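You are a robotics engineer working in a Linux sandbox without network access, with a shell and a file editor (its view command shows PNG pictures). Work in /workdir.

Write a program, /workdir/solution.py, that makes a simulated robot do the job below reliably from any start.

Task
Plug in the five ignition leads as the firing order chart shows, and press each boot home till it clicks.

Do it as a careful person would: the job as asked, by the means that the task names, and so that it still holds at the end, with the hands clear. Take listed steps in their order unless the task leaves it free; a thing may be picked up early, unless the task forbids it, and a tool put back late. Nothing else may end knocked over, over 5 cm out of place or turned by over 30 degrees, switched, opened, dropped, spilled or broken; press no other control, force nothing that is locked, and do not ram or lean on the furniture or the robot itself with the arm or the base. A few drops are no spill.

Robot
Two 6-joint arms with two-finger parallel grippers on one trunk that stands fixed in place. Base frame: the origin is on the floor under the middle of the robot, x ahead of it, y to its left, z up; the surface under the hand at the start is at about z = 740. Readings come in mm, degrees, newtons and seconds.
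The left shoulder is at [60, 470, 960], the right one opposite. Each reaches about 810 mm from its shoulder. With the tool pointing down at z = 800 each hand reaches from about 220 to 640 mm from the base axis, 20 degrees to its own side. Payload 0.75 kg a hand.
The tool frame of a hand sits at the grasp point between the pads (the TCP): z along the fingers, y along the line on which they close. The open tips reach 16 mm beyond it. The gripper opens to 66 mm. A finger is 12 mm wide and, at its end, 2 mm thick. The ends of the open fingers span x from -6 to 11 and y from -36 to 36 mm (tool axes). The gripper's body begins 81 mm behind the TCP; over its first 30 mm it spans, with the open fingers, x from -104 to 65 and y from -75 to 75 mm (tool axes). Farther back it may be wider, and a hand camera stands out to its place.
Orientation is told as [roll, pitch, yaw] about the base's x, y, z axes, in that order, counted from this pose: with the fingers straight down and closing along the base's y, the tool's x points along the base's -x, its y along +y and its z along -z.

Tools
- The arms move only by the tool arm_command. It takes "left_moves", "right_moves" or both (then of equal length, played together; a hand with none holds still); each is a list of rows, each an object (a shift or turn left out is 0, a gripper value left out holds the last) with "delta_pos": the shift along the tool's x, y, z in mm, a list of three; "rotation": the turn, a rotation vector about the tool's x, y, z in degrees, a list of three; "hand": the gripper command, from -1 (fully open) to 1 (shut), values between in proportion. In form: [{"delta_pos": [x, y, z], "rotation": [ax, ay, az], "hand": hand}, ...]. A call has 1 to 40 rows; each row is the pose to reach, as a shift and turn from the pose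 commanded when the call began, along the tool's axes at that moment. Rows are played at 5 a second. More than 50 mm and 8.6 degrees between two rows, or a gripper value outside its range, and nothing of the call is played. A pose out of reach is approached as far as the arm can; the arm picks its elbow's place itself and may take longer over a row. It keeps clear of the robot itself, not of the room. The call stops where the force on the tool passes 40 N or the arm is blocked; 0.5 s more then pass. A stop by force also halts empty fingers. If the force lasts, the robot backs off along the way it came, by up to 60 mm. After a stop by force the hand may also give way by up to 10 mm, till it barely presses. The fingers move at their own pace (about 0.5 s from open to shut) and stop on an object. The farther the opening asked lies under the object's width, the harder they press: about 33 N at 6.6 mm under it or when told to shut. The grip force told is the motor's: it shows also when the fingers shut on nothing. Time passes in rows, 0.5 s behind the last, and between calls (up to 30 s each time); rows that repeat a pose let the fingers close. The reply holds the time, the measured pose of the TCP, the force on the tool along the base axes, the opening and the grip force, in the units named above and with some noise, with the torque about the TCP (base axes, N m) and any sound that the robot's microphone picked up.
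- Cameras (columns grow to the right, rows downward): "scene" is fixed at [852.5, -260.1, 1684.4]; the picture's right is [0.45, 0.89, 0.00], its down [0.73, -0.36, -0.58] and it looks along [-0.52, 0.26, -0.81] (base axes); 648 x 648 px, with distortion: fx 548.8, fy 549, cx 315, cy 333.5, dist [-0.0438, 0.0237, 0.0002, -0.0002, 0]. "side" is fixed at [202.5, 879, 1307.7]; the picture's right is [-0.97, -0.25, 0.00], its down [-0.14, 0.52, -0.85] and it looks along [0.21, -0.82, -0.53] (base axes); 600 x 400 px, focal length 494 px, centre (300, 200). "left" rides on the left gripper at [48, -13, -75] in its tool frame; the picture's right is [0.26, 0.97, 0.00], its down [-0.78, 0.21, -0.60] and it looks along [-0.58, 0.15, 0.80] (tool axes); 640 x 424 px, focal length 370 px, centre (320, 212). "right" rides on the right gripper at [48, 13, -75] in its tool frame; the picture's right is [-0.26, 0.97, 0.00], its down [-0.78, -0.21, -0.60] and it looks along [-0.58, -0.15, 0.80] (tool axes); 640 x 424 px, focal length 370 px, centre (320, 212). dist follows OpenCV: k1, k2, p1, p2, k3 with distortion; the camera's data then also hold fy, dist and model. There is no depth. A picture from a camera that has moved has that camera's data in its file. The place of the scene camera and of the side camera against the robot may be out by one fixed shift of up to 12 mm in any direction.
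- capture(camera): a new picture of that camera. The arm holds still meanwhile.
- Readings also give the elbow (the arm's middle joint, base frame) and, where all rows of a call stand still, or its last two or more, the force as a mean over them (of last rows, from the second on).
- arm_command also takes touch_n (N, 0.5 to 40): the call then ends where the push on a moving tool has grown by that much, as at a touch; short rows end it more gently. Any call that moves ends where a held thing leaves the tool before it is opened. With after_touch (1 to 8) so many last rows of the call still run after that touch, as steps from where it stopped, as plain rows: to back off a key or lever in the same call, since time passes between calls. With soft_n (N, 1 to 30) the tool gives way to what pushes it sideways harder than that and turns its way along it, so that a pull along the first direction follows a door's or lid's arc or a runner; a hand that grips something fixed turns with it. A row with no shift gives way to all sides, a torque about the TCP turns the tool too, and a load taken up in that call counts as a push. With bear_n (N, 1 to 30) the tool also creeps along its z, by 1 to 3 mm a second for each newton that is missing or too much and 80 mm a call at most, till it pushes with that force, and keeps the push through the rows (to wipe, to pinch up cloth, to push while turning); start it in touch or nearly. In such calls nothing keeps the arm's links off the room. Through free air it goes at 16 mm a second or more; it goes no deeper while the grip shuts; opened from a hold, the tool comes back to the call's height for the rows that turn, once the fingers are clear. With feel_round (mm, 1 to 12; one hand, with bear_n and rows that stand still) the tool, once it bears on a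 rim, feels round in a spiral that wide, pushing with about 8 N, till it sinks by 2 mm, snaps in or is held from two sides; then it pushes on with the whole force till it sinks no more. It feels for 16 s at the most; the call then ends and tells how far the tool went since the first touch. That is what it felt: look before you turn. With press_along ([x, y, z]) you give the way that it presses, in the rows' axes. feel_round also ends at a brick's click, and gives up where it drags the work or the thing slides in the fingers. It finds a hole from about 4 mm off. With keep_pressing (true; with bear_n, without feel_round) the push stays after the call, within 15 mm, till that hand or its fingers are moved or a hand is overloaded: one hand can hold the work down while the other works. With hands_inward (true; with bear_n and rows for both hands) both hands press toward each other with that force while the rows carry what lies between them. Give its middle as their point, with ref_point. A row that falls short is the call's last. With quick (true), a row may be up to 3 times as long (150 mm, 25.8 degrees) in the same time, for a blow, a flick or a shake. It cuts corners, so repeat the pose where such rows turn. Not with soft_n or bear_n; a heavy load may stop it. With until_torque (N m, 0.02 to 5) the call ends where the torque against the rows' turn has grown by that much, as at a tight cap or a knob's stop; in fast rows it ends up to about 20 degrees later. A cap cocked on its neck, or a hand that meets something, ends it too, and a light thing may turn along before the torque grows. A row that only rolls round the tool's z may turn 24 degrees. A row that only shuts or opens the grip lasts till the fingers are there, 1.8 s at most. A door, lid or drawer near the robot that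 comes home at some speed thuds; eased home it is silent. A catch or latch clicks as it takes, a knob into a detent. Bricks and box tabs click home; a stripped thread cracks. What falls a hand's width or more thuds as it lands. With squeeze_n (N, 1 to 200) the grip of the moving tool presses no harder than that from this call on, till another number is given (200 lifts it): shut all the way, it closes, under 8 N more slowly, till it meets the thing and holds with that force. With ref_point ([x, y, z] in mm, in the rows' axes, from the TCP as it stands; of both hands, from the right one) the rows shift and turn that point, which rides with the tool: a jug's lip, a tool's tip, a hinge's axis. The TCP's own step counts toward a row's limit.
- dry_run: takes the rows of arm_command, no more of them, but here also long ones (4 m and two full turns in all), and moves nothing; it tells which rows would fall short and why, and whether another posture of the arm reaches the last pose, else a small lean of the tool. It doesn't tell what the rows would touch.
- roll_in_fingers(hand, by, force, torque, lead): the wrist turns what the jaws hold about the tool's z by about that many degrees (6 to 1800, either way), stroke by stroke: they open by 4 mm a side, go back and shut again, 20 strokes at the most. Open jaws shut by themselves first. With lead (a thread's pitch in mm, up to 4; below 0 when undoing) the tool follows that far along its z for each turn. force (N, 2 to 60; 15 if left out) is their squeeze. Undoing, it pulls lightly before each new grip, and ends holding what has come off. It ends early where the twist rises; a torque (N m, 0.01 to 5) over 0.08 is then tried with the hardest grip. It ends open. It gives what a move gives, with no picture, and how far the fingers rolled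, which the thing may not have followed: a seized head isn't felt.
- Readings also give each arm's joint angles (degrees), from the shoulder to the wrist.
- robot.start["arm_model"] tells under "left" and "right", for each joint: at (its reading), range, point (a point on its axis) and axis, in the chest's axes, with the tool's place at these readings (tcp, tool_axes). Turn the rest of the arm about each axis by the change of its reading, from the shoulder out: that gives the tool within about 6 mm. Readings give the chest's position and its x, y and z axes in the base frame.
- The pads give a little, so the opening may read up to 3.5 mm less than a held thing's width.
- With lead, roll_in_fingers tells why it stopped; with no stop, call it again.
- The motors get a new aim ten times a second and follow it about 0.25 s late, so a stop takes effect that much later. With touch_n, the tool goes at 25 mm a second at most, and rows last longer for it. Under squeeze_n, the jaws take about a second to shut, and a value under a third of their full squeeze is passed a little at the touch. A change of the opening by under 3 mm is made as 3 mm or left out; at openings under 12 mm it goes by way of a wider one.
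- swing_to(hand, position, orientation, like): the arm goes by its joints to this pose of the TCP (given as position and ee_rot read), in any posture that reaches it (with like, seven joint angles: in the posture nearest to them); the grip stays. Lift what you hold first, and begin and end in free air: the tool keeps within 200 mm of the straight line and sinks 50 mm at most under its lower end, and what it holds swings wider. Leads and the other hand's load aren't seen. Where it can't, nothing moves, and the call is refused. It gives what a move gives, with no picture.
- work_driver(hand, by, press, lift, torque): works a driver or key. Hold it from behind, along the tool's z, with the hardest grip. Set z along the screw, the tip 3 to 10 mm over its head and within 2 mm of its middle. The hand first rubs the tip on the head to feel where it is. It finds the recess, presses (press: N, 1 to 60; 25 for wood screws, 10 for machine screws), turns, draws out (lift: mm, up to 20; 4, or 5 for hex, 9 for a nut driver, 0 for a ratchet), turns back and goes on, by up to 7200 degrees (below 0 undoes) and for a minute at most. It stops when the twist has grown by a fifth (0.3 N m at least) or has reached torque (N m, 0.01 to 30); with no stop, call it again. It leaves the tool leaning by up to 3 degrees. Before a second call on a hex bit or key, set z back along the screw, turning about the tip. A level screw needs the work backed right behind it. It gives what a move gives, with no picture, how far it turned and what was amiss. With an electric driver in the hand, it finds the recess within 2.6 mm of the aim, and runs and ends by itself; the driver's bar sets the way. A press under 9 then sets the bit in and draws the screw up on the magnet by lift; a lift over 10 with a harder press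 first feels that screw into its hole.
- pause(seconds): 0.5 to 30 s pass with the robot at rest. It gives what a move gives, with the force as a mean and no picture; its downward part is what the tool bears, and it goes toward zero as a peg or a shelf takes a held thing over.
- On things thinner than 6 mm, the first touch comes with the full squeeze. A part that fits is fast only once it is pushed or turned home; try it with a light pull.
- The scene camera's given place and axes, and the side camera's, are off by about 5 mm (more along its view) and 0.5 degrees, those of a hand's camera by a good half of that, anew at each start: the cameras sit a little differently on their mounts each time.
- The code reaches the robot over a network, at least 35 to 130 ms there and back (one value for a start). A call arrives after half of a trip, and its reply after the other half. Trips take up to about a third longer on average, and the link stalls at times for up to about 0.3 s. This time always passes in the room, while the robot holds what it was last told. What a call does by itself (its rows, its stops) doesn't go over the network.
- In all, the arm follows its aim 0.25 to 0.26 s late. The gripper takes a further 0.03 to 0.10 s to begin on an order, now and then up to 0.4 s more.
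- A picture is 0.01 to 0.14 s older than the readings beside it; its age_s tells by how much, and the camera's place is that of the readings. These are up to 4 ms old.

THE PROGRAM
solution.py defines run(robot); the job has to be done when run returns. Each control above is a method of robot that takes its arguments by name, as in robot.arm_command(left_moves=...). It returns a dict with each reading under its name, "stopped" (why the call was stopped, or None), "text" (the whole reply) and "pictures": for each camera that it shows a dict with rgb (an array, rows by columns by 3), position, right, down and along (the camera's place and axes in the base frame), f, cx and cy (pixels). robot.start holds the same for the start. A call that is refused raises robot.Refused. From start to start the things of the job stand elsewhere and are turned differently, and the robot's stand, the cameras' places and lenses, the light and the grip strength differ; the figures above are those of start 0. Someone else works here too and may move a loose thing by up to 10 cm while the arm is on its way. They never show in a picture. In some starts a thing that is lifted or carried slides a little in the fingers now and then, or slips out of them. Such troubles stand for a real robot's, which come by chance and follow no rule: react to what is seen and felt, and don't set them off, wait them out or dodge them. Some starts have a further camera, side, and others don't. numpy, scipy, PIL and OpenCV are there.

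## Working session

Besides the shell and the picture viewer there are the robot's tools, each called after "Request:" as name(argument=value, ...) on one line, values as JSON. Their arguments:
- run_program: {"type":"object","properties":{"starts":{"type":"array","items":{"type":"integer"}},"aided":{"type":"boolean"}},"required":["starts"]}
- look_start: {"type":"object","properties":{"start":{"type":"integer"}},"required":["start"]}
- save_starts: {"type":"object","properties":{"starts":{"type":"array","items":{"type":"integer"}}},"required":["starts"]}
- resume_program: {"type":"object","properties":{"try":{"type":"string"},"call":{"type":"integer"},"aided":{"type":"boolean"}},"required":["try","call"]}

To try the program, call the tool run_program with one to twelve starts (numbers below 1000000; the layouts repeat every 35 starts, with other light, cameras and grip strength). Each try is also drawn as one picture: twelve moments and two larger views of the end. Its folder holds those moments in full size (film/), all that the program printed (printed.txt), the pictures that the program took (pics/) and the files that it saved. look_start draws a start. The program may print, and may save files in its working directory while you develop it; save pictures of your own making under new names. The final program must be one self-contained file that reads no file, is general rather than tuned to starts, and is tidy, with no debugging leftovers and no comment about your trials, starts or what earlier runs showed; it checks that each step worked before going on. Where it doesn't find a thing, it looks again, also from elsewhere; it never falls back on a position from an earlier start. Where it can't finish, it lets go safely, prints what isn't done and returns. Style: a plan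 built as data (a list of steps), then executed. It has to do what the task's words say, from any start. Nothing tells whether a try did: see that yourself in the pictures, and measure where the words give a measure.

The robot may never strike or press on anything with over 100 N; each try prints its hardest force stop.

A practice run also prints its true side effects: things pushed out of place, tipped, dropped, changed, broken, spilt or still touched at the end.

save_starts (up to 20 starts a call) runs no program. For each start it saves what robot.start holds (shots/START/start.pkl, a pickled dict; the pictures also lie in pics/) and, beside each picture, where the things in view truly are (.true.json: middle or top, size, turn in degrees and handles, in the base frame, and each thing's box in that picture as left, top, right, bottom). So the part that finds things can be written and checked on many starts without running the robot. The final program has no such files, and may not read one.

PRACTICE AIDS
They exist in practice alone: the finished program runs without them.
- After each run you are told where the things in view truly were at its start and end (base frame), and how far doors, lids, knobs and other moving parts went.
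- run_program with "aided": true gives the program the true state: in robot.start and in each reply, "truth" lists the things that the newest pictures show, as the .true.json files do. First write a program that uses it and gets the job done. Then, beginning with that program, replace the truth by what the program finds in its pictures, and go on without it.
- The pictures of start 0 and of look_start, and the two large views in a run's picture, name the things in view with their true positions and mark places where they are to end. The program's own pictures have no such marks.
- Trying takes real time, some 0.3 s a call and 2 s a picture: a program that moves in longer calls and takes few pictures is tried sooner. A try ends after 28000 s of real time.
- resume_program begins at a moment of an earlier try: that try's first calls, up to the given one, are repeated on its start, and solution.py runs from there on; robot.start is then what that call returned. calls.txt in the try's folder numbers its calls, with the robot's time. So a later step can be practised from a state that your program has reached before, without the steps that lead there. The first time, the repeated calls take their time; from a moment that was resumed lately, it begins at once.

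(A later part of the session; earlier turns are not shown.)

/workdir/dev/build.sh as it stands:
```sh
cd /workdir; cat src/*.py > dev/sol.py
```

```bash
cd /workdir; cat src/c_view.py
```

```text
# ------------------------------------------------------------------ pictures

def given_pose(picture):
    return pose(squared_up(np.c_[picture["right"], picture["down"], picture["along"]]), picture["position"])


class View:
    """A picture, with its camera's pose in the engine's frame."""

    def __init__(self, picture, camera, tan=None):
        self.pose, self.tan = camera, tan
        self.rgb = np.ascontiguousarray(picture["rgb"])
        self.focal = np.array([picture["f"], picture.get("fy", picture["f"])])
        self.centre = np.array([picture["cx"], picture["cy"]]) - 0.5
        self.distortion = np.array(picture.get("dist", np.zeros(5)), float)
        self.covered = np.zeros(self.rgb.shape[:2], np.uint8)
        soft = cv2.GaussianBlur(self.rgb.astype(np.float32), (0, 0), 0.7)
        # brightness, redness, yellowness
        self.tones = np.dstack([soft.sum(2) + 60, 4 * (soft[..., 0] - soft[..., 1]), 4 * (soft[..., 1] - soft[..., 2])])

    @property
    def eye(self):
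        return self.pose[:3, 3]

    @cached_property
    def hues(self):
        """Red over green, green over blue and brightness, as logarithms."""
        logs = np.log(cv2.GaussianBlur(self.rgb.astype(np.float32), (0, 0), 0.6) + 8)
        return np.dstack([logs[..., 0] - logs[..., 1], logs[..., 1] - logs[..., 2], logs.mean(2)])

    def table_hues(self):
        """The hues at places where the bare table should show."""
        points = np.mgrid[-140:141:10, -400:301:10, 0:1].reshape(3, -1).T.astype(float)
        points = points[(PLATE.distance(points) > 12) & ~hidden(points, self.eye, ENGINE.solids)]
        pixels = self.project(points)
        return self.sample(pixels, self.hues)[self.shows(pixels)]

    @cached_property
    def colours(self):
        """How red, black and brass each pixel is, judged against the table's tan."""
        red, yellow, light = np.moveaxis(self.hues - self.tan, -1, 0)
        redness = ramp(red, 0.22, 0.45)
        black = np.maximum(ramp(-light, 0.1, 0.35) * ramp(-yellow - red, 0.05, 0.17), ramp(-light, 0.9, 1.3))
        brass = ramp(yellow, 0.08, 0.25)
        return {"red": redness, "brass": brass * (1 - redness), "black": black * (1 - redness) * (1 - brass)}

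    def project(self, points, camera=None):
        local = apply(inverse(self.pose if camera is None else camera), points)
        flat = local[..., :2] / np.maximum(local[..., 2:], 1.0)
        r2 = np.minimum((flat ** 2).sum(-1, keepdims=True), 2.0)
        k1, k2, _, _, k3 = self.distortion
        return flat * (1 + r2 * (k1 + r2 * (k2 + r2 * k3))) * self.focal + self.centre

    def rays(self, pixels):
        bent = flat = (np.asarray(pixels, float) - self.centre) / self.focal
        k1, k2, _, _, k3 = self.distortion
        for _ in range(4):
            r2 = (flat ** 2).sum(-1, keepdims=True)
            flat = bent / (1 + r2 * (k1 + r2 * (k2 + r2 * k3)))
        return unit(np.concatenate([flat, np.ones_like(flat[..., :1])], -1) @ self.pose[:3, :3].T)

    def on_level(self, pixels, z):
        """Where the rays of these pixels meet the level z."""
        rays = self.rays(pixels)
        return self.eye + rays * (z - self.eye[2]) / np.minimum(rays[..., 2:], -1e-3)

    def shows(self, pixels, border=3):
        """Which pixels lie in the picture and are not covered."""
        size = np.array(self.covered.shape[::-1])
        u, v = np.moveaxis(np.clip(np.round(pixels), 0, size - 1).astype(int), -1, 0)
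        return ((pixels > border) & (pixels < size - 1 - border)).all(-1) & (self.covered[v, u] == 0)

    def cover(self, points, margin=4):
        """Mark the convex body round these points as standing in the way."""
        hull = cv2.convexHull(np.clip(self.project(points), -5000, 5000).astype(np.int32))
        cv2.fillConvexPoly(self.covered, hull, 1)
        cv2.polylines(self.covered, [hull], True, 1, 2 * margin)

    def sample(self, pixels, image=None):
        flat = np.asarray(pixels, np.float32).reshape(-1, 2)
        image = self.tones if image is None else image
        padded = np.pad(flat, ((0, -len(flat) % 256), (0, 0))).reshape(-1, 256, 2)
        values = cv2.remap(image, padded, None, cv2.INTER_LINEAR, borderMode=cv2.BORDER_REPLICATE)
        return values.reshape(-1, *image.shape[2:])[:len(flat)].reshape(*np.shape(pixels)[:-1], *image.shape[2:])

    def edge_pixels(self, points, tangents, camera=None):
        """Pixels and normals of model edges; a circle's normals point outward."""
        pixels = self.project(points, camera)
        along = unit(self.project(points + 0.1 * tangents, camera) - pixels)
        return pixels, np.c_[-along[:, 1], along[:, 0]]

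    def nearest_edges(self, pixels, normals, reach, strength, colours=None):
        """Seek along each normal for an edge, best one that borders on the given colour: its pixel and trust."""
        steps = np.arange(-reach - 0.5, reach + 0.75, 0.5)
        lines = pixels[:, None] + steps[:, None] * normals[:, None]
        tones = np.mean([self.sample(lines + k * normals[:, None, ::-1] * [1, -1]) for k in (-1, 0, 1)], axis=0)
        rise, steps = strength(tones[:, 2:] - tones[:, :-2]) / tones[..., :1].mean(1), steps[1:-1]
        peaks = 1.0 * (rise[:, 1:-1] >= rise[:, 2:]) * (rise[:, 1:-1] > rise[:, :-2])
        for colour in set(() if colours is None else colours):
            sides = [self.sample(lines[:, 2:-2] + k * normals[:, None], self.colours[colour]) for k in (-1.5, 1.5)]
            peaks *= np.where(colours[:, None] == colour, 0.3 + 0.7 * ramp(np.maximum(*sides), 0.1, 0.6), 1)
        merit = peaks * np.sqrt(np.maximum(rise[:, 1:-1], 0)) * np.exp(-1.4 * (steps[1:-1] / reach) ** 2)
        each, best = np.arange(len(rise)), merit.argmax(1)
        a, b, c = (rise[each, best + k] for k in range(3))
        offset = steps[best + 1] + 0.25 * np.clip((a - c) / np.minimum(a - 2 * b + c, -1e-9), -1, 1)
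        return pixels + offset[:, None] * normals, np.clip((b - 0.012) / 0.05, 0, 1) * peaks[each, best]

    def edge_maps(self, blur):
        """How strongly an edge runs through each pixel, for eight directions of its normal."""
        gx, gy = (cv2.Sobel(self.tones, -1, *order) / 8 / self.tones[..., :1] for order in ((1, 0), (0, 1)))
        across = [np.minimum(norm(gx * np.float32(np.cos(a)) + gy * np.float32(np.sin(a))) / 0.08, 1)
                  for a in np.arange(8) * np.pi / 8]
        return np.array([cv2.GaussianBlur(across[k] - 0.7 * across[k - 4], (0, 0), blur) * (self.covered == 0)
                         for k in range(8)])


def direction_bins(normals):
    return np.round(np.arctan2(normals[:, 1], normals[:, 0]) * 8 / np.pi).astype(int) % 8


Fit = namedtuple("Fit", "pose information count share")


def fit_engine(view, camera, reaches, stiffness=1.0):
    """The camera pose near the given one at which the engine's edges meet those of the picture."""
    prior, x = np.diag([0.5, 0.5, 0.5, 0.05, 0.05, 0.05]) * stiffness, np.zeros(6)
    for reach in reaches:
        now = camera @ nudge(x)
        points, tangents, dark = ENGINE.outline(now[:3, 3])
        pixels, normals = view.edge_pixels(points, tangents, now)
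        seen = view.shows(pixels)
        if seen.sum() < 30:
            return Fit(camera, np.zeros((6, 6)), 0, 0)
        points, normals, dark = points[seen], normals[seen], dark[seen]
        found, trust = view.nearest_edges(pixels[seen], normals, reach,
                                          lambda g: np.where(dark[:, None], g[..., 0], norm(g)))
        for _ in range(3):
            miss, J = slopes(lambda v: ((view.project(points, camera @ nudge(v)) - found) * normals).sum(1), x)
            weight = trust / (1 + (miss / max(0.6, reach / 4)) ** 2) ** 2
            information = J.T @ (weight[:, None] * J)
            x = x - np.linalg.solve(information + prior, J.T @ (weight * miss) + prior @ x)
    return Fit(camera @ nudge(x), information, weight.sum(), weight.mean())


def seek_engine_from_hand(view):
    """Fit the engine in a picture whose camera pose may be out by centimetres and several degrees."""
    reach, fits = 48, []  # in steps of three pixels
    maps = np.pad(view.edge_maps(2.5)[:, 1::3, 1::3], ((0, 0), (reach, reach), (reach, reach)))
    for shifts in ((0,), (-14, 0, 14), (-42, -28, -14, 0, 14, 28, 42)):
        guesses = []
        for shift in product(shifts, shifts, (-18, 0, 18)):
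            place = view.pose @ nudge([0, 0, 0, *shift])
            outline = ENGINE.outline(place[:3, 3])[:2]
            for roll in (-9, -6, -3, 0, 3, 6, 9):
                camera = place @ nudge([0, 0, roll, 0, 0, 0])
                pixels, normals = view.edge_pixels(*outline, camera)
                seen = ((pixels > 0) & (pixels < 2 * view.centre - 3)).all(1)
                votes = np.zeros((2 * reach + 1,) * 2, np.float32)
                for (u, v), k in zip((pixels[seen] / 3).astype(int), direction_bins(normals[seen])):
                    votes += maps[k, v:v + 2 * reach + 1, u:u + 2 * reach + 1]
                dv, du = np.degrees(np.subtract(np.unravel_index(votes.argmax(), votes.shape), reach) * 2.7 / view.focal)
                guesses.append((votes.max(), camera @ nudge([dv, -du, 0, 0, 0, 0])))
        guesses.sort(key=lambda guess: -guess[0])
        fits += [fit_engine(view, camera, (14, 10, 7, 5, 3, 2, 2)) for _, camera in guesses[:4 + len(shifts)]]
        best = max(fits, key=lambda fit: fit.count)
        if best.share > 0.42:
            break
    return best


def seek_engine_on_table(picture):
    """Search the table in a fixed camera's picture: the engine's pose in the base frame, and the fit."""
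    view = View(picture, given_pose(picture))
    maps, best = view.edge_maps(1.2), (-np.inf, None)
    size = np.array(maps.shape[:0:-1])
    places = np.mgrid[250:600:4, -250:300:4, TABLE_Z:TABLE_Z + 1].reshape(3, -1).T
    for yaw in (0, -4, 4, -8, 8):
        middle = pose(turn(Z * yaw), places.mean(0))
        points, tangents, _ = ENGINE.outline(apply(inverse(middle), view.eye))
        points, tangents = points[::3] @ middle[:3, :3].T, tangents[::3] @ middle[:3, :3].T
        bins = direction_bins(view.edge_pixels(points + middle[:3, 3], tangents)[1])
        votes = np.zeros(len(places))
        for point, k in zip(points, bins):
            u, v = np.clip(np.round(view.project(places + point)), 0, size - 1).astype(int).T
            votes += maps[k, v, u] / len(points)
        if votes.max() > best[0]:
            best = votes.max(), pose(middle[:3, :3], places[votes.argmax()])
    fit = fit_engine(view, inverse(best[1]) @ view.pose, (4, 3, 2, 2))
    return view.pose @ inverse(fit.pose), fit


def fit_boot(view, boot, guess, doubt, reach=3.0):
    """The boot's pose near the guess; doubt tells how far off that may be (turns and shifts, its own axes)."""
    prior, x = np.diag(1 / np.array(doubt, float) ** 2), np.zeros(6)
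    widest = np.clip(reach * view.focal[0] / norm(guess[:3, 3] - view.eye), 3, 24)
    for reach in [*np.round(np.geomspace(widest, 2, 3 + int(widest / 5))), 2]:
        now = guess @ nudge(x)
        points, tangents = boot.outline(apply(inverse(now), view.eye))
        pixels, normals = view.edge_pixels(points, tangents, inverse(now) @ view.pose)
        seen = view.shows(pixels)
        if seen.sum() < 10:
            return Fit(guess, prior, 0, 0)
        points, normals = points[seen], normals[seen]
        colours = np.where(points[:, 2] > 0.1, boot.pin_colour, boot.colour)
        found, trust = view.nearest_edges(pixels[seen], normals, reach, norm, colours)
        for _ in range(3):
            miss, J = slopes(lambda v: ((view.project(apply(guess @ nudge(v), points)) - found) * normals).sum(1), x)
            weight = trust / (1 + (miss / max(0.8, reach / 3)) ** 2) ** 2 * (2 / reach) ** 2
            information = J.T @ (weight[:, None] * J) + prior
            x = x - np.linalg.solve(information, J.T @ (weight * miss) + prior @ x)
    return Fit(guess @ nudge(x), information, weight.sum(), weight.mean())


def likeness(view, boot, places, ways):
    """How well the colours bear out boots that lie at these places and point these ways (0 to 1)."""
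    sight = unit(places - view.eye)
    across = unit(np.cross(ways, sight))

    def share(colour, offsets, heights, glints=0):
        u, h = np.array(list(product(offsets, heights)), float).T
        pixels = view.project(places[:, None] + u[:, None] * across[:, None] + h[:, None] * ways[:, None])
        values = np.where(view.shows(pixels, 0), view.sample(pixels, view.colours[colour]), 0.3)
        return np.sort(values.reshape(-1, len(offsets), len(heights)), axis=1)[:, glints:].mean((1, 2))

    r, p = boot.radius, boot.pin_radius
    body = (share(boot.colour, r * np.array([-0.7, 0.7]), (-3, -10, -18))
            + share(boot.colour, r * np.array([-0.35, 0, 0.35]), (-3, -10, -18), 1)) / 2
    neck = share(boot.colour, (-1.5, 1.5), (-26, -33, -40), 1)
    pin = share(boot.pin_colour, p * np.array([-0.6, 0, 0.6]), (0.45 * boot.pin, 0.8 * boot.pin), 1)
    spills = (share(boot.colour, (-1.35 * r, 1.35 * r), (-4, -16)) + share(boot.colour, (-8, 8), (-36,)),
              share(boot.pin_colour, (-p - 3, p + 3), (0.75 * boot.pin,)) + share(boot.pin_colour, (0,), (boot.pin + 5,)))
    # Much of the background is dark, so black beside a boot tells little against it.
    spill = sum(s * (0.1 if colour == "black" else 0.25) for s, colour in zip(spills, (boot.colour, boot.pin_colour)))
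    return body ** 1.5 * np.sqrt(neck * pin) * (1 - spill) ** 1.5 * (np.abs((ways * sight).sum(1)) < 0.9)


def blobs(view, colour):
    """The middles of the patches of one colour, each with half its width in pixels."""
    mask = (view.colours[colour] > 0.5) & (view.covered == 0)
    width = cv2.GaussianBlur(ndimage.distance_transform_edt(ndimage.binary_closing(mask)), (0, 0), 1)
    rows, columns = np.nonzero((width > 1.2) & (width == ndimage.maximum_filter(width, 7)))
    return zip(np.c_[columns, rows], width[rows, columns])


def directions(spacing, tilts):
    """Unit vectors round the compass at these angles below the level."""
    return np.array([turn(Z * heading) @ turn(Y * tilt) @ X for tilt in tilts
                     for heading in np.arange(0, 360, spacing / max(np.cos(np.radians(tilt)), 0.01))])


LYING, HANGING = directions(6, [0]), directions(12, [42, 54, 66, 78, 90])
ANY_WAY = directions(12, [-40, -20, 0, 20, 40, 60, 78])
DEPTHS = np.geomspace(80, 700, 45)


class Sighting(namedtuple("Sighting", "boot pose score eye")):
    @property
    def middle(self):
        return apply(self.pose, -10 * Z)


def crossed(sightings):
    """The frame of a boot from several sightings, each of them unsure of its distance and its slant."""
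    sums = np.zeros((2, 3, 4))
    for sighting in sightings:
        ray, way = sighting.middle - sighting.eye, sighting.pose[:3, 2]
        normal = unit(np.cross(ray, way))
        sums[0] += (np.eye(3) - 0.99 * np.outer(ray, ray) / (ray @ ray)) @ np.c_[np.eye(3), sighting.middle] / (ray @ ray)
        sums[1] += (np.outer(normal, normal) + 0.1 * np.eye(3)) @ np.c_[np.eye(3), way] / (ray @ ray)
    middle, way = (np.linalg.solve(rows[:, :3], rows[:, 3]) for rows in sums)
    return boot_pose(middle + 10 * unit(way), way)


def sight_boot(view, boot, guess, doubt, reach=3.0):
    """Fit a boot and score it by its colours and edges (0 to 1)."""
    fit = fit_boot(view, boot, guess, doubt, reach)
    colours = likeness(view, boot, fit.pose[None, :3, 3], fit.pose[None, :3, 2])[0]
    return Sighting(boot, fit.pose, colours * ramp(fit.share, 0.2, 0.8), view.eye)


def spot_boots(view, boot, ways, allowed):
    """The boots that point one of these ways and lie at allowed places, best first."""
    guesses = []
    for colour, radius, height in ((boot.colour, boot.radius, -11), (boot.pin_colour, boot.pin_radius, boot.pin / 2)):
        for pixel, width in blobs(view, colour):
            ray = view.rays(pixel)
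            points = view.on_level(pixel[None], boot.radius) if ways is LYING else view.eye + DEPTHS[:, None] * ray
            size = width * ((points - view.eye) @ view.pose[:3, 2]) / view.focal[0] / radius
            points = points[(size > (0.3 if colour == "brass" else 0.6)) & (size < 1.6) & (norm(points - view.eye) < 750)]
            points = points[allowed(points)] if len(points) else points
            if len(points):
                shifts = (-8, -4, 0, 4, 8) if height > 10 else (-4, 0, 4)
                k, w, h = (index.ravel() for index in np.meshgrid(range(len(points)), range(len(ways)), shifts))
                places = points[k] - ways[w] * (height + h)[:, None]
                scores = likeness(view, boot, places, ways[w])
                # One picture tells little about the slant along the line of sight, so keep a guess for each.
                slants = np.round(3 * ways[w] @ ray)
                for best in ((scores * (slants == slant)).argmax() for slant in set(slants)):
                    if scores[best] > max(0.25, 0.7 * scores.max()):
                        guesses.append(Sighting(boot, boot_pose(places[best], ways[w[best]]), scores[best], view.eye))

    def alike(a, b):
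        return norm(unit(a.middle - view.eye) - unit(b.middle - view.eye)) * norm(a.middle - view.eye) < 12

    tried, found = [], []
    doubt = [4, 15, 1, 3, 3, 3] if ways is LYING else [15, 15, 1, 20, 20, 20]
    for guess in sorted(guesses, key=lambda g: -g.score):
        same = [other for other in tried if alike(guess, other)]
        if len(same) < 6 and all(angle_between(guess.pose[:3, 2], other.pose[:3, 2]) > 10 for other in same):
            tried.append(guess)
    for sighting in sorted((sight_boot(view, boot, guess.pose, doubt) for guess in tried), key=lambda s: -s.score):
        if sighting.score > 0.22 and not any(alike(sighting, other) for other in found):
            found.append(sighting)
    return found
```

```bash
cd /workdir; sed -n 1,290p src/f_job.py
```

```text
# -------------------------------------------------------------------- the job

# heading (toward the arm's own side), lean, camera distance
BEARING_VIEWS = ((-45, 5, 290), (-100, 5, 250), (-90, 40, 260), (-45, 30, 215), (5, 45, 235), (25, 5, 230),
                 (-30, -25, 220))
# Where the cameras look for loose boots: beside the engine, in front of it and farther out.
BESIDE = {"left": [(-50, 210), (-50, 340), (-50, 460)], "right": [(-50, -330), (-50, -460), (-50, -580)]}
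IN_FRONT = {"left": [(-130, 100), (-140, 270), (-130, -30)], "right": [(-130, -200), (-140, -390), (-130, -70)]}
FARTHER = {"left": [(110, 280), (110, 420)], "right": [(110, -400), (110, -540)]}
SEARCH = {colour: {name: first[name] + second[name] + FARTHER[name] for name in FARTHER}
          for colour, first, second in (("red", BESIDE, IN_FRONT), ("black", IN_FRONT, BESIDE))}
# About where the other boot hangs when this one is held: ahead of, left of and above the hand.
HANG = {LONG: (95, 0, -215), SHORT: (150, 0, -290), BLACK: (170, 0, -180)}
# Views of a hanging boot: heading (toward the other hand), lean, distance, how far off the boot may be.
WIDE_VIEWS = ((80, 40, 320, 150), (105, 40, 320, 150), (55, 40, 320, 150), (80, 25, 420, 200))
NEAR_VIEWS = ((60, 42, 220, 60), (105, 42, 220, 60), (82, 58, 220, 60), (125, 35, 220, 60), (40, 35, 220, 60))


def find_engine(pictures):
    """The base frame's pose in the engine's frame, from the fixed cameras."""
    found = [seek_engine_on_table(pictures[name]) for name in ("scene", "side") if name in pictures]
    found = sorted((pair for pair in found if pair[1].share > 0.3 and pair[1].count > 150), key=lambda pair: -pair[1].count)
    if not found:
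        return None
    place = np.mean([T for T, _ in found if norm(T[:2, 3] - found[0][0][:2, 3]) < 50], axis=0)
    return inverse(pose(turn(Z * heading_of(place[:3, 0])), [*place[:2, 3], TABLE_Z]))


def free_flanks(view, boot, frame):
    """How far from a lying boot's axis there is nothing but table, on its narrower side."""
    offsets = np.arange(boot.radius + 2, 25)
    points = np.array([[[side * u, 0, h] for side in (1, -1) for h in range(-22, 0, 3)] for u in offsets])
    pixels = view.project(apply(frame, points))
    taken = (view.sample(pixels, view.colours["red"]) > 0.5) & view.shows(pixels)
    return offsets[np.argmax(np.r_[taken.sum(1)[:-1] > 1, True])]


class Job:
    def __init__(self, robot):
        self.robot, self.random = robot, np.random.default_rng(0)
        self.arms, self.order, self.lead, self.seated, self.ends = [], [], None, {}, {}
        self.empty, self.failed = Counter(), []

    @property
    def done(self):
        return [lead for lead in LEADS if all(socket in self.seated for socket in lead.sockets)]

    # Getting about

    @property
    def solids(self):
        return [solid for socket, end in self.seated.items() for solid in seated_solids(end.boot, socket)]

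    def room(self, arm, cables=()):
        anchor, lead = None, self.lead
        if arm.boot and arm.other.boot:
            anchor = apply(arm.other.tool @ arm.other.hold, arm.other.boot.tail - 30 * Z)
        elif arm.boot and set(lead.sockets) & set(self.seated):
            anchor = next(SOCKETS[socket] + 60 * Z for socket in lead.sockets if socket in self.seated)
        return Room(arm, self.solids, [cable_of(lead) for lead in self.done] + list(cables), anchor, lead and lead.length)

    def try_to_go(self, arm, goals, cables=(), tries=120):
        """Go through free air to the first of the goals that can be reached; gives that goal, or None."""
        room = self.room(arm, cables)
        for goal in goals:
            route = room.route(goal, self.random, tries)
            if route:
                arm.move(*route)
                arm.way_out = None
                if not arm.in_step:
                    arm.swing(arm.aim)
                return goal
        return None

    def go(self, arm, goals, cables=()):
        goal = self.try_to_go(arm, goals, cables)
        if goal is None:
            raise Trouble(f"the {arm.name} arm finds no free way")
        return goal

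    @staticmethod
    def parking(arm):
        return pose(DOWN, apply(arm.base, arm.links.points[1]) + [270, -40 * arm.side, 70])

    def park(self, arm):
        if norm(arm.tool[:3, 3] - self.parking(arm)[:3, 3]) > 80:
            self.go(arm, [shifted(self.parking(arm), Z * up) for up in (0, 50)])

    def clear_hands(self):
        """Open each hand that holds no boot, draw it back the way it came and park it."""
        for arm in self.arms:
            if not arm.boot:
                if arm.opening < RELEASE:
                    arm.grip(RELEASE)
                if arm.way_out is not None:
                    way_out, arm.way_out = arm.way_out, None
                    arm.move(way_out)
                self.park(arm)

    # Getting ready

    def find_bearings(self):
        pictures = self.robot.start["pictures"]
        base = find_engine(pictures)
        if base is None:
            base = find_engine(self.robot.capture(camera="scene")["pictures"])
        if base is None:
            raise Trouble("the engine is not to be seen")
        self.arms = [Arm(self.robot, name, base) for name in ("left", "right")]
        self.arms[0].other, self.arms[1].other = self.arms[::-1]
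        for arm in self.arms:
            arm.swing(arm.posture(self.parking(arm)))

    def calibrate(self, side):
        """Look at the engine from several sides to learn an arm's errors."""
        arm, target, hues = self.arms[side], np.array([30, (10, -95)[side], 65]), []
        for heading, lean, distance in BEARING_VIEWS:
            goals = (arm.aimed(leaning(arm.side * heading, lean + more), target, distance) for more in range(0, 45, 5))
            if self.try_to_go(arm, (goal for goal in goals if goal[2, 3] > 150), tries=12) is not None:
                arm.rest()
                if not arm.sightings:
                    arm.measure_mount()
                view = arm.look()
                fit = fit_engine(view, view.pose, (6, 4, 3, 2)) if len(arm.sightings) > 3 else seek_engine_from_hand(view)
                note("cal", arm.name, heading, lean, gap(view.pose, fit.pose), round(fit.count), round(fit.share, 2))
                if fit.share > 0.33 and fit.count > 70:
                    arm.learn(fit)
                    view.pose = fit.pose
                    hues.append(view.table_hues())
        self.park(arm)
        if len(arm.sightings) < 4:
            raise Trouble(f"the {arm.name} hand's camera does not find the engine")
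        arm.tan = np.median(np.concatenate(hues), axis=0)

    def choose_order(self):
        self.order = [(lead, ends) for lead, ends in arrange(self.arms, LEADS, []) if ends]
        note("order", [[(e.arm.name, e.socket, e.heading, e.angle) for e in ends] for _, ends in self.order])

    # Picking a lead up

    def spot(self, view, boot, ways, near=None, within=np.inf):
        """Loose boots in a picture."""
        def allowed(points):
            close = norm(points - near) < within if near is not None else True
            return close & (points[:, 2] > -15) & ~hidden(points + 2 * Z, view.eye, ENGINE.solids + self.solids)

        return spot_boots(view, boot, ways, allowed)

    def spot_again(self, view, boot, frame, within):
        """The best sighting of a boot that was seen about here before."""
        place, found = apply(frame, -10 * Z), [sight_boot(view, boot, frame, [6, 10, 1, 8, 8, 8], 5)]
        if found[0].score < 0.7:
            found += self.spot(view, boot, ANY_WAY, place, within)
        best = max(found, key=lambda s: s.score - norm(s.middle - place) / within / 3)
        note("refind", gap(frame, best.pose), [round(float(s.score), 2) for s in found])
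        return best

    def survey(self, arm, target):
        """Look down on a part of the table; gives None if the arm cannot."""
        out = heading_of(np.subtract(target, apply(arm.base, arm.links.points[1])[:2]))
        goals = (arm.aimed(leaning(out * share, lean), [*target, 5], distance, 10)
                 for distance in (380, 450) for lean in (-10, 0, 10, 25) for share in (0.3, 1))
        self.park(arm.other)
        arm.opening = OPEN
        return None if self.try_to_go(arm, goals, tries=30) is None else arm.look()

    def grasps(self, end, frame, opening):
        """The hold and tool pose of each way to take a boot that lies on something, likeliest first."""
        arm, floor = end.arm, min(0, apply(frame, -10 * Z)[2] - end.boot.radius)
        room = self.room(arm)
        choices = product((0, 3, 7, 12, 20, 30, 40), (0, 8, -8, 16, -16, 30, -30, 50, -50, 75, -75))
        for more, roll in sorted(choices, key=lambda c: c[0] + 0.5 * abs(c[1])):
            for bite in (BITE, 6.5, 5, 3.5):
                hold = hold_for(end.angle + more, bite)
                tool = frame @ nudge([0, 0, roll, 0, 0, 0]) @ inverse(hold)
                hand = apply(tool, hand_points(2 * round(opening / 2), arm.side))
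                far = hand[norm(hand - tool[:3, 3]) > 45]
                if furniture_distance(hand, floor) > 0.8 and min(furniture_distance(far, floor),
                                                                 least_distance(self.solids, hand)) > 6:
                    away = tool[:3, :3] @ hold[:3, 1]
                    above = shifted(tool, 75 * away)
                    q = arm.posture(above)
                    if q is not None and [*arm.follow([tool], above, q)][-1] is not None \
                            and room.margins(q)[0].min() > -15 and arm.may_reach(above, tool):
                        yield hold, tool, away
                    break

    def merit(self, end, view, sighting):
        """How good a boot is to pick up (0 to 1)."""
        grasp = next(self.grasps(end, sighting.pose, 28), None)
        if grasp is None:
            return 0
        awkward = angle_between(grasp[0][:3, 2], Z) - end.angle + 0.5 * angle_between(grasp[2], Z)
        failures = sum(norm(sighting.middle - place) < 20 for place in self.failed)
        return (ramp(sighting.score, 0, 0.55) * (0.3 + 0.7 * ramp(free_flanks(view, end.boot, sighting.pose), 11, 18))
                * (1 - 0.5 * ramp(awkward, 0, 30)) * 0.4 ** failures)

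    def fetch(self, lead, ends):
        """Look over the table until a boot of this kind of lead lies handy, and pick it up."""
        self.lead, colour, best = lead, lead.boots[0].colour, (0, None, None)
        places = [(end, place) for places in zip(*(SEARCH[colour][end.arm.name] for end in ends[::-1]))
                  for end, place in zip(ends[::-1], places)]
        for k, (end, place) in enumerate(sorted(places, key=lambda choice: self.empty[colour, choice[1]])):
            view = self.survey(end.arm, place)
            found = [] if view is None else self.spot(view, end.boot, LYING)
            rated = [(self.merit(end, view, sighting), end, sighting) for sighting in found]
            note("survey", end.arm.name, place, [(round(m, 2), round(s.score, 2), s.middle) for m, _, s in rated])
            self.empty[colour, place] += not rated
            best = max([best] + rated, key=lambda choice: choice[0])
            if best[0] > 0.9 - 0.12 * k and best[0] > 0.15:
                break
        if best[1] is None:
            raise Trouble(f"no {colour} boot lies within reach")
        self.failed.append(best[2].middle)
        self.pick(best[1], best[2].pose)
        self.failed.pop()

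    def pick(self, end, frame):
        """Pick a lead up by this boot."""
        arm, boot, opening = end.arm, end.boot, 34
        self.park(arm.other)
        for height, within in ((75, 60), (28, 20), (0, 0)):
            grasp = next(self.grasps(end, frame, opening), None)
            if grasp is None and opening > 2 * boot.radius + 6:
                opening = 2 * boot.radius + 6
                grasp = next(self.grasps(end, frame, opening), None)
            if grasp is None:
                raise Trouble("there is no room to take the boot")
            hold, tool, away = grasp
            arm.opening = 34 if height == 75 else opening
            if height == 75 or norm(gap(arm.tool, tool)[:3]) > 20:
                self.go(arm, [shifted(tool, 75 * away)])
            arm.way_out = shifted(tool, 75 * away)
            if height < 75:
                arm.settle(shifted(tool, height * away), 1.5)
            if height:
                view = arm.look()
                seen = self.spot_again(view, boot, frame, within)
                if seen.score < 0.3:
                    raise Trouble("the boot is no longer where it was")
                frame = boot_pose(seen.pose[:3, 3], seen.pose[:3, 2])
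            if height == 75:
                opening = np.clip(2 * free_flanks(view, boot, frame) - 7, 2 * boot.radius + 6, opening)
        note("grasp", angle_between(hold[:3, 2], Z), angle_between(away, Z), opening)
        self.close(end, hold)
        arm.move(arm.way_out)

    def close(self, end, hold):
        arm = end.arm
        arm.grip(0)
        note("width", arm.width)
        if not 2 * end.boot.radius - 4.5 < arm.width < 2 * end.boot.radius + 1.5:
            raise Trouble(f"the {arm.name} hand did not close on the boot alone")
        arm.boot, arm.hold, self.ends[arm] = end.boot, hold, end

    def measure_hold(self, arm):
        """See how the boot sits in the fingers; gives the picture, or None if the boot is not made out."""
        view, boot, frame = arm.look(), arm.boot, arm.tool @ arm.hold
        guesses = np.array([frame @ nudge([pivot, 0, 0, 0, bite, slide]) for pivot in range(-40, 41, 8)
                            for bite in range(-9, 10, 3) for slide in range(-18, 19, 3)])
        scores = likeness(view, boot, guesses[:, :3, 3], guesses[:, :3, 2])
        fits = [fit_boot(view, boot, guess, [5, 2, 1, 1, 2.5, 4]) for guess in [frame, *guesses[np.argsort(-scores)[:5]]]]
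        best = fit_boot(view, boot, max(fits, key=lambda fit: fit.count).pose, [5, 2, 1, 1, 2.5, 4], 1)
        note("hold", arm.name, gap(frame, best.pose), round(best.share, 2), [round(f.count) for f in fits], arm.width)
        if best.share < 0.33 or arm.width < 2 * boot.radius - 5.5:
            return None
        arm.hold = squared_hold(inverse(arm.tool) @ best.pose)
        return view

    def let_go(self, arm):
        """Lay the held boot down in front of the engine, if the cable allows, and open the hand."""
        place = self.meeting(arm) * [1, 1, 0]
        self.try_to_go(arm, (pose(leaning(-arm.side * 50, 15), place + [0, arm.side * out, up])
                             for up in (70, 120, 180) for out in (60, 0, -60)), tries=30)
        arm.grip(OPEN - 16)
        arm.way_out = arm.tool @ nudge([0, 0, 0, 0, 0, -50])
        self.clear_hands()

    # Taking the other end

    @staticmethod
    def meeting(holder):
        """Where the second hand takes a boot that hangs from this one."""
        return np.array([-120, holder.base[1, 3] + 80 * holder.side, 135])

    def present(self, arm):
        """Hold the lead up so that its other boot hangs at the meeting place."""
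        lifted = (pose(leaning(heading_of(arm.tool[:3, 1]) - 90, lean), [*arm.tool[:2, 3], 380]) for lean in (15, 30, 45))
        if arm.tool[2, 3] < 300:
            self.try_to_go(arm, lifted)
```

```bash
cd /workdir; sed -n 290,560p src/f_job.py; cat src/z_dev.py dev/dv.py dev/ed.py dev/t7.py
```

```text
            self.try_to_go(arm, lifted)
        self.go(arm, (pose(leaning(heading, lean), self.meeting(arm) - turn(Z * heading) @ HANG[arm.boot])
                      for lean in (15, 25, 35) for heading in -arm.side * np.array([50, 70, 90])))
        arm.rest(1)

    def hanging_cable(self, holder, boot, frame):
        return cable_between((holder.boot, holder.tool @ holder.hold), (boot, frame), self.lead.length)

    def hanging_views(self, arm, boot, place, views):
        """Look at a hanging boot from one side after another and give what is seen of it."""
        cable = self.hanging_cable(arm.other, boot, standing(place))
        for heading, lean, distance, within in views:
            goals = [arm.aimed(leaning(-arm.side * heading, lean + more), place, distance, 10) for more in (0, 10, -10)]
            goals = [T for T in goals if cKDTree(cable).query(apply(T, hand_points(66, arm.side)))[0].min() > 45]
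            if self.try_to_go(arm, goals, [cable], 40) is not None:
                found = self.spot(arm.look(), boot, HANGING, place, within)
                note("hang", [(round(f.score, 2), f.middle, f.pose[:3, 2]) for f in found])
                yield from [sighting for sighting in found if sighting.middle[2] > 35][:1]

    def find_hanging(self, arm, boot):
        """Sightings of the boot that hangs from the other hand, once that has brought it to the meeting place."""
        holder, meeting = arm.other, self.meeting(arm.other)
        first = next(self.hanging_views(arm, boot, meeting, WIDE_VIEWS), None)
        if first is None:
            raise Trouble("the hanging boot is not to be seen")
        place, before = first.middle, holder.tool
        note("hang offset", turn(Z * (90 - heading_of(before[:3, 1]))) @ (place - before[:3, 3]))
        if (np.abs(meeting - place) > [25, 80, 35]).any():
            self.try_to_go(holder, [shifted(before, (meeting - place) * [share, 0, share]) for share in (1, 0.6, 0.3, 0)])
            holder.rest(1.5)
        sightings = []
        for sighting in self.hanging_views(arm, boot, place + holder.tool[:3, 3] - before[:3, 3], NEAR_VIEWS):
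            for earlier in sightings:
                middle = apply(crossed([earlier, sighting]), -10 * Z)
                miss = [norm(np.cross(middle - s.eye, unit(s.middle - s.eye))) for s in (earlier, sighting)]
                note("cross", middle, miss, crossed([earlier, sighting])[:3, 2])
                if max(miss) < 2.5 and angle_between(earlier.pose[:3, 2], sighting.pose[:3, 2]) < 25:
                    return [earlier, sighting]
            sightings.append(sighting)
        raise Trouble("the hanging boot is not to be made out")

    def take(self, end):
        """Take the boot that hangs from the other hand."""
        arm, boot = end.arm, end.boot
        arm.opening = OPEN
        sightings = self.find_hanging(arm, boot)
        frame, hold, arm.opening = crossed(sightings), hold_for(end.angle, BITE + 0.5), 50
        cable = self.hanging_cable(arm.other, boot, frame)
        room, options = self.room(arm, [cable[:-6]]), []
        for roll in range(0, 360, 10):
            rolled = frame @ nudge([0, 0, roll, 0, 0, 0])
            tool = rolled @ inverse(hold)
            before = shifted(tool, 70 * rolled[:3, 1])
            q = arm.posture(before)
            path = [q] if q is None else [q, *arm.follow([tool], before, q)]
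            if path[-1] is not None:
                margins, crowding = room.margins(path[-1])
                spare = min(min(arm.links.ease(q) for q in path) / 25, margins[:2].min() / 30 + 0.5, 1)
                turning = np.abs(path[-1] - arm.q).max()
                options.append((spare - 0.3 * crowding - turning / 400, rolled, before))
        options.sort(key=lambda option: -option[0])
        note("options", [(round(o[0], 2), round(heading_of(-o[1][:3, 1]))) for o in options[:5]])
        before = self.go(arm, [option[2] for option in options[:6]], [cable, apply(frame, [boot.tip])])
        frame, arm.way_out = next(option[1] for option in options if option[2] is before), before
        for back in (30, 0):
            close = self.spot_again(arm.look(), boot, frame, 25)
            if close.score > 0.4:
                sightings.append(close)
            seen = crossed(sightings)
            across = unit(np.cross(frame[:3, 1], seen[:3, 2]))
            frame = pose(np.c_[across, np.cross(seen[:3, 2], across), seen[:3, 2]], seen[:3, 3])
            arm.settle(shifted(frame @ inverse(hold), back * frame[:3, 1]), 1.5)
        self.close(end, hold)
        arm.way_out = None

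    def join(self, ends):
        """Get the lead's other end into the free hand."""
        held, free = sorted(ends, key=lambda end: not end.arm.boot)
        self.present(held.arm)
        self.take(free)

    # Plugging in

    def ways_in(self, end):
        """The best ways to plug in a boot as the hand now holds it; lets go if there is none."""
        arm, ways = end.arm, []
        if self.measure_hold(arm):
            ways = ranked((Way(end._replace(heading=end.heading + more), arm.hold)
                           for more in (0, 4, -4, 8, -8, 16, -16, 30, -30)), self.done)
        note("ways", end.socket, [(w.end.heading, round(w.rating(self.done), 2)) for w in ways[:3]],
             angle_between(arm.hold[:3, 2], Z), apply(inverse(arm.hold), [0, 0, 16]))
        if not ways:
            self.let_go(arm)
            raise Trouble(f"the boot sat badly in the {arm.name} hand")
        return sorted(ways, key=lambda way: abs(way.end.heading - end.heading) / 60 - way.rating(self.done))[:3]

    def approach(self, ends):
        """Bring the held boots near their sockets, by turns where the cable between them is short."""
        waiting = {end.arm: self.ways_in(end) for end in sorted(ends, key=lambda end: -end.arm.tool[2, 3])}
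        for attempt in range(5):
            for arm, ways in list(waiting.items()):
                goals = [socket_poses(way.end, arm.hold)[0] for way in ways]
                goal = self.try_to_go(arm, goals, tries=60)
                if goal is not None:
                    self.ends[arm] = next(way.end for way, T in zip(waiting.pop(arm), goals) if T is goal)
                elif attempt:
                    halfway = between(arm.tool, goals[0], 1, 1)
                    halfway = halfway[len(halfway) // 2]
                    note("halfway", arm.name)
                    self.try_to_go(arm, (shifted(halfway, Z * up) for up in (30, 80, 130)), tries=30)
            if not waiting:
                return
        raise Trouble("the boots cannot be brought to their sockets")

    def sight_socket(self, end):
        """From just over the socket: the tool's pose with the boot home, and the shift in the engine's place."""
        arm, boot, before = end.arm, end.boot, end.arm.hold
        arm.settle(socket_poses(end, arm.hold)[1], 2)
        view = self.measure_hold(arm)
        if view is None or (np.abs(gap(before, arm.hold)) > [4, 4, 90, 4, 4, 4]).any():
            raise Trouble(f"the boot has slid in the {arm.name} hand")
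        frame = arm.tool @ arm.hold
        view.cover(apply(frame, boot.outline(apply(inverse(frame), view.eye))[0]), 3)
        fit = fit_engine(view, view.pose, (8, 5, 3, 2, 2), 5)
        shift = apply(view.pose @ inverse(fit.pose), SOCKETS[end.socket]) - SOCKETS[end.socket]
        note("engine", gap(view.pose, fit.pose), round(fit.count), round(fit.share, 2), shift)
        return shift if fit.share > 0.25 and fit.count > 25 and norm(shift) < 6 else np.zeros(3)

    def press(self, end, mouth):
        """Push the boot in at this place till it clicks. If it meets the rim instead, gives where."""
        arm, boot, tip = end.arm, end.boot, apply(end.arm.hold, end.boot.tip)
        over = standing(mouth + Z * boot.pin, end.heading) @ inverse(arm.hold)
        arm.settle(shifted(over, 4 * Z), 0.7, tip)
        force, depth, arm.heard = 1, -4, ""
        while "snap" not in arm.heard:
            if force > 42 or force > 9 and depth < 0.6 or force > 17 and depth < 2.5:
                break
            arm.push(shifted(over, -Z * min(depth + 4, boot.pin + 1)), tip, -force * Z)
            before, depth = depth, (mouth - apply(arm.tool, tip))[2]
            note(f"   push {force}", apply(arm.tool, tip) - mouth, arm.force)
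            force += 4 * (depth < before + 1.5)
        return apply(arm.tool, tip)

    def plug(self, arm):
        """Plug in the boot that this hand holds; after a miss, try the likeliest place that is left."""
        end, misses = self.ends[arm], []
        ahead, socket = turn(Z * end.heading), SOCKETS[end.socket]
        offsets = np.mgrid[-6:6.1:0.5, -4:4.1:0.5, 0:1].reshape(3, -1).T
        offsets = offsets[np.argsort(norm(offsets * [1, 1.4, 0]))] @ ahead.T
        arm.heard = ""
        try:
            for _ in range(8):
                mouth = socket + self.sight_socket(end) - 1.0 * ahead[:, 0]
                offset = next((c for c in offsets if all(norm((c - miss)[:2]) > 2.2 for miss in misses)), offsets[0])
                stop = self.press(end, mouth + offset) - mouth
                note("pressed", end.socket, offset, stop, ahead.T @ stop, arm.heard)
                if "snap" in arm.heard:
                    break
                arm.move(shifted(arm.tool, Z * (8 - stop[2])))
                if stop[2] < -2.5:
                    raise Trouble(f"the boot does not click in {end.socket}")
                misses.append(stop)
            else:
                raise Trouble(f"the boot does not find {end.socket}")
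        finally:
            self.withdraw(end)

    def withdraw(self, end):
        """Leave a boot that has clicked home; lift one that has not."""
        arm = end.arm
        if "snap" in arm.heard:
            self.seated[end.socket] = end
            arm.boot, arm.way_out = None, shifted(arm.tool, 45 * turn(Z * end.heading) @ -X + 25 * Z)
            arm.play([arm.command_for(arm.q)] * 2)
            self.clear_hands()
        else:
            height = apply(arm.tool @ arm.hold, end.boot.tip)[2] - SOCKETS[end.socket][2]
            arm.move(shifted(arm.tool, Z * max(0, 25 - height)))

    def unplug(self, end):
        """Draw a boot out again, so that its lead can be held up anew."""
        arm, hold = end.arm, hold_for(end.angle, BITE)
        _, _, home, outside = socket_poses(end, hold)
        arm.opening = RELEASE
        arm.way_out = self.go(arm, [outside])
        arm.settle(home, 1.5)
        self.close(end, hold)
        arm.heard, start = "", arm.tool
        try:
            for force in range(4, 38, 3):
                arm.push(shifted(start, 2 * Z), apply(hold, end.boot.tip), force * Z)
                if "pop" in arm.heard or arm.tool[2, 3] > start[2, 3] + 10:
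                    break
        finally:
            if "pop" in arm.heard:
                del self.seated[end.socket]
            else:
                arm.boot = None
        if not arm.boot:
            raise Trouble(f"the boot does not come out of {end.socket}")
        arm.move(shifted(start, Z * (end.boot.pin + 45)))

    # The plan

    def steps_for(self, lead, ends):
        """The steps that are left for one lead, as things stand."""
        loose = [end for end in ends if end.socket not in self.seated]
        held = [end for end in loose if end.arm.boot and lead is self.lead]
        steps = []
        if len(loose) == 1 and not held:
            steps.append((self.unplug, next(self.seated[end.socket] for end in ends if end not in loose)))
            loose = ends
        elif not held:
            steps.append((self.fetch, lead, ends))
        if len(held) < len(loose):
            steps.append((self.join, ends))
        steps += [(self.approach, loose)] + [(self.plug, end.arm) for end in loose]
        return [Step(lead.name, step[0], step[1:]) for step in steps]

    def plan(self, given_up):
        """All the steps that are left."""
        steps = [Step("the hands", self.clear_hands, ())]
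        steps += [Step("the hands", self.let_go, (arm,)) for arm in self.arms if arm.boot and self.lead.name in given_up]
        for lead, ends in self.order:
            if lead not in self.done and lead.name not in given_up:
                steps += self.steps_for(lead, ends)
        return steps


Step = namedtuple("Step", "topic action arguments")
PATIENCE = 8  # how often one topic may go wrong


def execute(steps):
    """Run steps in turn; gives the topic of one that went wrong, or None."""
    for step in steps:
        note("==", step.topic, step.action.__name__)
        try:
            step.action(*step.arguments)
        except Trouble as trouble:
            print(f"{step.topic}: {trouble}")
            return step.topic
    return None


def run(robot):
    job = Job(robot)
    preparation = [Step("the engine", job.find_bearings, ()), Step("the left arm", job.calibrate, (0,)),
                   Step("the right arm", job.calibrate, (1,)), Step("the order", job.choose_order, ())]
    if all(any(execute([step]) is None for _ in range(3)) for step in preparation):
        setbacks = Counter()
        while setbacks["the hands"] < PATIENCE:
            topic = execute(job.plan([topic for topic in setbacks if setbacks[topic] >= PATIENCE]))
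            if topic is None:
                break
            setbacks[topic] += 1
    missing = [socket for socket in SOCKETS if socket not in job.seated]
    print("Not plugged in: " + ", ".join(missing) if missing else "All five leads are plugged in.")




def note(*words):
    print(*words)
"""Development helpers: logs, saved views and saved states."""
import sol, rec, pickle, copy, time, traceback, io, sys, os, re
from sol import *
LOG={'n':0,'base':0}
def fmt(x):
    return re.sub(r'np\.float(?:64|32)\(([^)]*)\)',r'\1',re.sub(r'array\((\[[^)]*\])\)',r'\1',re.sub(r'(\d\.\d\d)\d+',r'\1',re.sub(r' +',' ',str(x)))))
def instrument(robot,base=0):
    out=sys.stdout; rec.tolog(); r=rec.Rec(robot); r.n=base; f=open('V.pk','wb'); look=Arm.look; LOG['r']=r; LOG['out']=out
    def look2(a):
        v=look(a); pickle.dump((LOG['n'],a.name,v.rgb,v.pose,a.tool,a.width,a.hold if a.boot else None,a.boot and tuple(a.boot),a.tan,v.focal,v.centre),f); f.flush()
        print(f'v{LOG["n"]}@{r.n}',end=' '); LOG['n']+=1; return v
    Arm.look=look2
    def note(*w):
        if w[0]=='==':
            w+=(f'call {r.n} t={r.last.get("time",0):.0f} cpu={time.process_time():.0f}',)
            if LOG.get('job') and LOG['job'].arms: save(f's{r.n}',LOG['job'],quiet=True)
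        print(*[fmt(x) for x in w])
    sol.note=note
    init=Job.__init__
    def init2(s,robot): init(s,robot); LOG['job']=s
    Job.__init__=init2
    return r
class P(pickle.Pickler):
    def persistent_id(s,o): return 'robot' if isinstance(o,rec.Rec) else None
def save(name,*things,quiet=False):
    os.makedirs('st',exist_ok=True)
    with open('st/'+name+'.st','wb') as f: P(f).dump(things)
    if not quiet: print('saved',name,'call',LOG['r'].n)
def load(path,robot=None):
    class U(pickle.Unpickler):
        def persistent_load(s,i): return robot
    out=U(open(path,'rb')).load(); LOG['job']=out[0]; return out
def views(d):
    out=[]
    with open(d+'/V.pk','rb') as f:
        while True:
            try: out.append(pickle.load(f))
            except Exception: return out
def truth(r,tag=''):
    t=r.capture(camera='scene').get('truth') or []
    print(tag,[(x['name'].split()[0][0]+x['name'].split()[1][0],x['centre'],x.get('tilt')) for x in t if 'boot' in x['name']])
def full(robot):
    robot=instrument(robot)
    try: sol.run(robot)
    except Exception: traceback.print_exc(file=sys.stdout); save('crash',LOG['job'])
def resume(robot,run,call):
    """Go on from a saved step."""
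    robot=instrument(robot,call); job,=load(f'/workdir/runs/{run}/st/s{call}.st',robot)
    prep=sol.Job; sol.Job=lambda robot: job; ex=sol.execute
    sol.execute=lambda steps: None if steps[0].topic in('the engine','the left arm','the right arm') or (steps[0].topic=='the order' and job.order) else (setattr(sol,'Job',prep),ex(steps))[1]
    try: sol.run(robot)
    except Exception: traceback.print_exc(file=sys.stdout); sol.Job=prep; save('crash',job)
def edit(p,*pairs):
    p='/workdir/src/'+p; s=open(p).read()
    for a,b in pairs:
        if isinstance(a,tuple): a=s[s.index(a[0]):s.index(a[1],s.index(a[0]))]
        assert s.count(a)==1,(p,a,s.count(a)); s=s.replace(a,b)
    open(p,'w').write(s)
from util import *
from sol import *
import time,sys
np.set_printoptions(suppress=True,precision=1,linewidth=220)
bases=pickle.load(open('bases.pk','rb'))
for i in map(int,sys.argv[1:]):
    st=start(i)
    class Rb: start=st
    arms=[Arm(Rb,h,bases[i]) for h in('left','right')]; t0=time.time(); done=[]; out=[]
    for lead,ends in arrange(arms,LEADS,[]):
        out.append(' '.join(f"{e.arm.name[0].upper()}:{e.socket[0]+e.socket[-1]}/{e.heading:.0f}/{e.angle}={Way(e,hold_for(e.angle,BITE)).rating(done):.2f}"+(str(np.round(Way(e,hold_for(e.angle,BITE)).parts)) if Way(e,hold_for(e.angle,BITE)).rating(done)<.6 else '') for e in ends)); done.append(lead)
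    print(i,round(time.time()-t0),' | '.join(out),flush=True)
```

```bash
cd /workdir/dev; sh build.sh; nproc; free -g | head -2; (for s in "0 3" "10 15" "28 8" "23 19"; do python3 t7.py $s > /tmp/t7_$(echo $s | tr ' ' _).txt 2>&1 & done; wait); cat /tmp/t7_*.txt; cat util.py | head -50; ls
```

```text
2
               total        used        free      shared  buff/cache   available
Mem:               3           0           3           0           0           3
0 28 L:t3/-60/60=1.00 R:w3/68/49=0.83 | L:t4/-30/60=0.93 R:w4/60/49=0.83 | R:t2/15/55=1.00 L:w2/-98/49=0.81 | R:cl/-8/55=1.00 L:cr/-38/60=0.54[14. 12.] | R:t1/15/60=0.90 L:w1/-60/49=0.83
3 25 L:t3/-52/55=1.00 R:w3/52/49=0.46[6. 9.] | L:t4/-15/55=0.96 R:w4/60/49=0.83 | R:cl/8/60=1.00 L:cr/-22/60=0.86 | R:t1/52/55=0.25[ 4. 12.] L:w1/-52/49=0.83 | R:t2/38/60=0.95 L:w2/-82/49=0.13[22.  9.]
10 31 L:t3/-30/55=1.00 R:w3/68/49=0.83 | L:t4/-30/60=0.93 R:w4/75/49=0.83 | R:t2/-8/55=1.00 L:w2/-98/49=0.81 | R:cl/-8/55=1.00 L:cr/-45/60=0.69 | R:t1/8/60=0.91 L:w1/-68/49=0.83
15 26 L:t3/-68/55=1.00 R:w3/60/49=0.83 | L:t4/-22/55=0.94 R:w4/52/49=0.83 | R:t2/0/60=1.00 L:w2/-75/49=0.76 | R:cl/-8/55=1.00 L:cr/-38/60=0.54[10. 12.] | R:t1/15/60=0.90 L:w1/-60/49=0.83
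23 30 L:t3/-68/60=1.00 R:w3/68/49=0.83 | L:t4/-30/60=0.93 R:w4/68/49=0.83 | R:t2/-8/55=1.00 L:w2/-98/49=0.81 | R:cl/-8/55=1.00 L:cr/-45/60=0.69 | R:t1/8/60=0.91 L:w1/-68/49=0.83
19 26 L:t3/-60/60=1.00 R:w3/68/49=0.83 | L:t4/-30/60=0.93 R:w4/60/49=0.83 | R:t2/8/55=1.00 L:w2/-98/49=0.81 | R:cl/-8/55=1.00 L:cr/-38/60=0.54[16. 12.] | R:t1/15/60=0.90 L:w1/-60/49=0.83
28 27 L:t3/-52/55=1.00 R:w3/60/52=0.68 | L:t4/-15/55=0.96 R:w4/60/49=0.83 | R:cl/8/60=1.00 L:cr/-22/60=0.86 | R:t2/38/60=0.97 L:w2/-98/49=0.81 | R:t1/38/60=0.25[ 4. 12.] L:w1/-52/49=0.83
8 28 L:t3/-30/55=1.00 R:w3/75/49=0.83 | L:t4/-22/55=0.94 R:w4/68/49=0.83 | R:t2/15/55=1.00 L:w2/-98/49=0.81 | R:cl/-8/55=1.00 L:cr/-45/55=0.49[ 8. 12.] | R:t1/15/55=0.90 L:w1/-75/49=0.83
import pickle, json, glob, numpy as np, cv2
def start(i): return pickle.load(open(f'/workdir/shots/{i}/start.pkl','rb'))
def truth(i):
    T={}
    for f in glob.glob(f'/workdir/shots/{i}/pics/*.true.json'):
        for t in json.load(open(f))['things']: T[(t['name'],tuple(t['centre']))]=t
    return list(T.values())
def proj(p,P):
    P=np.atleast_2d(P)-np.array(p['position'])
    z=P@np.array(p['along']); x=P@np.array(p['right'])/z; y=P@np.array(p['down'])/z
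    if 'dist' in p:
        k1,k2,p1,p2,k3=p['dist']; r=x*x+y*y; g=1+k1*r+k2*r*r+k3*r**3
        x,y=x*g+2*p1*x*y+p2*(r+2*x*x), y*g+p1*(r+2*y*y)+2*p2*x*y
    return np.c_[p['f']*x+p['cx'],p.get('fy',p['f'])*y+p['cy']]
def ortho(p,z,x0=150,x1=700,y0=-300,y1=300,s=1.0):
    xs=np.arange(x1,x0,-s); ys=np.arange(y1,y0,-s)
    X,Y=np.meshgrid(xs,ys,indexing='ij')
    uv=proj(p,np.c_[X.ravel(),Y.ravel(),np.full(X.size,z)]).astype(np.float32).reshape(*X.shape,2)
    return cv2.remap(p['rgb'],uv[...,0],uv[...,1],cv2.INTER_CUBIC)
def sheet(ims,n,name):
    h=max(i.shape[0] for i in ims); w=max(i.shape[1] for i in ims)
    ims=[cv2.copyMakeBorder(i,0,h-i.shape[0],0,w-i.shape[1],cv2.BORDER_CONSTANT) for i in ims]
    while len(ims)%n: ims.append(np.zeros_like(ims[0]))
    cv2.imwrite('/workdir/v/'+name+'.png',np.vstack([np.hstack(ims[k:k+n]) for k in range(0,len(ims),n)])[...,::-1])
def crop_fit(v,shape,T,k=3,w=140,h=330):
    import sol
    P,_=shape.outline(sol.apply(sol.inverse(T),v.eye)); px=v.project(sol.apply(T,P)); px0=px; px=px[v.shows(px)]
    im=cv2.resize(v.rgb,None,fx=k,fy=k,interpolation=cv2.INTER_CUBIC)
    for u in px: cv2.circle(im,tuple(np.round(u*k+(k-1)/2).astype(int)),1,(0,255,255),-1)
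    m=np.clip(((px0.max(0)+px0.min(0))/2*k).astype(int),0,[im.shape[1],im.shape[0]]); im=np.pad(im,((400,400),(400,400),(0,0)))
    return im[m[1]+400-h:m[1]+400+h,m[0]+400-w:m[0]+400+w]
def mkview(v,margin=1,dz=0,tan=None):
    import sol
    w=sol.View(dict(rgb=v[2],f=370.1,cx=320,cy=212),sol.shifted(v[3],[0,0,dz]))
    for f in sol.fingers(v[5]): w.cover(sol.apply(v[4],f)+[0,0,dz],margin)
    h=w.table_hues(); w.tan=np.median(h,0) if tan is None and len(h) else tan
    return w
__pycache__
ba0.py
bases.pk
bfit0.py
bfit1.py
bfit2.py
build.sh
comp.py
comp2.py
dv.py
ed.py
edge0.py
eng.pkl
ex.py
fr.py
kin0.py
kin1.py
lag.py
lib.py
reach.py
reach2.py
reach3.py
rec.py
res0.pkl
res1.pkl
sc0.py
sol.py
sol030.py
state0.pk
sv.py
t1.py
t10.py
t11.py
t12.py
t13.py
t2.py
t3.py
t4.py
t5.py
t6.py
t7.py
t8.py
t9.py
tri0.py
util.py
```

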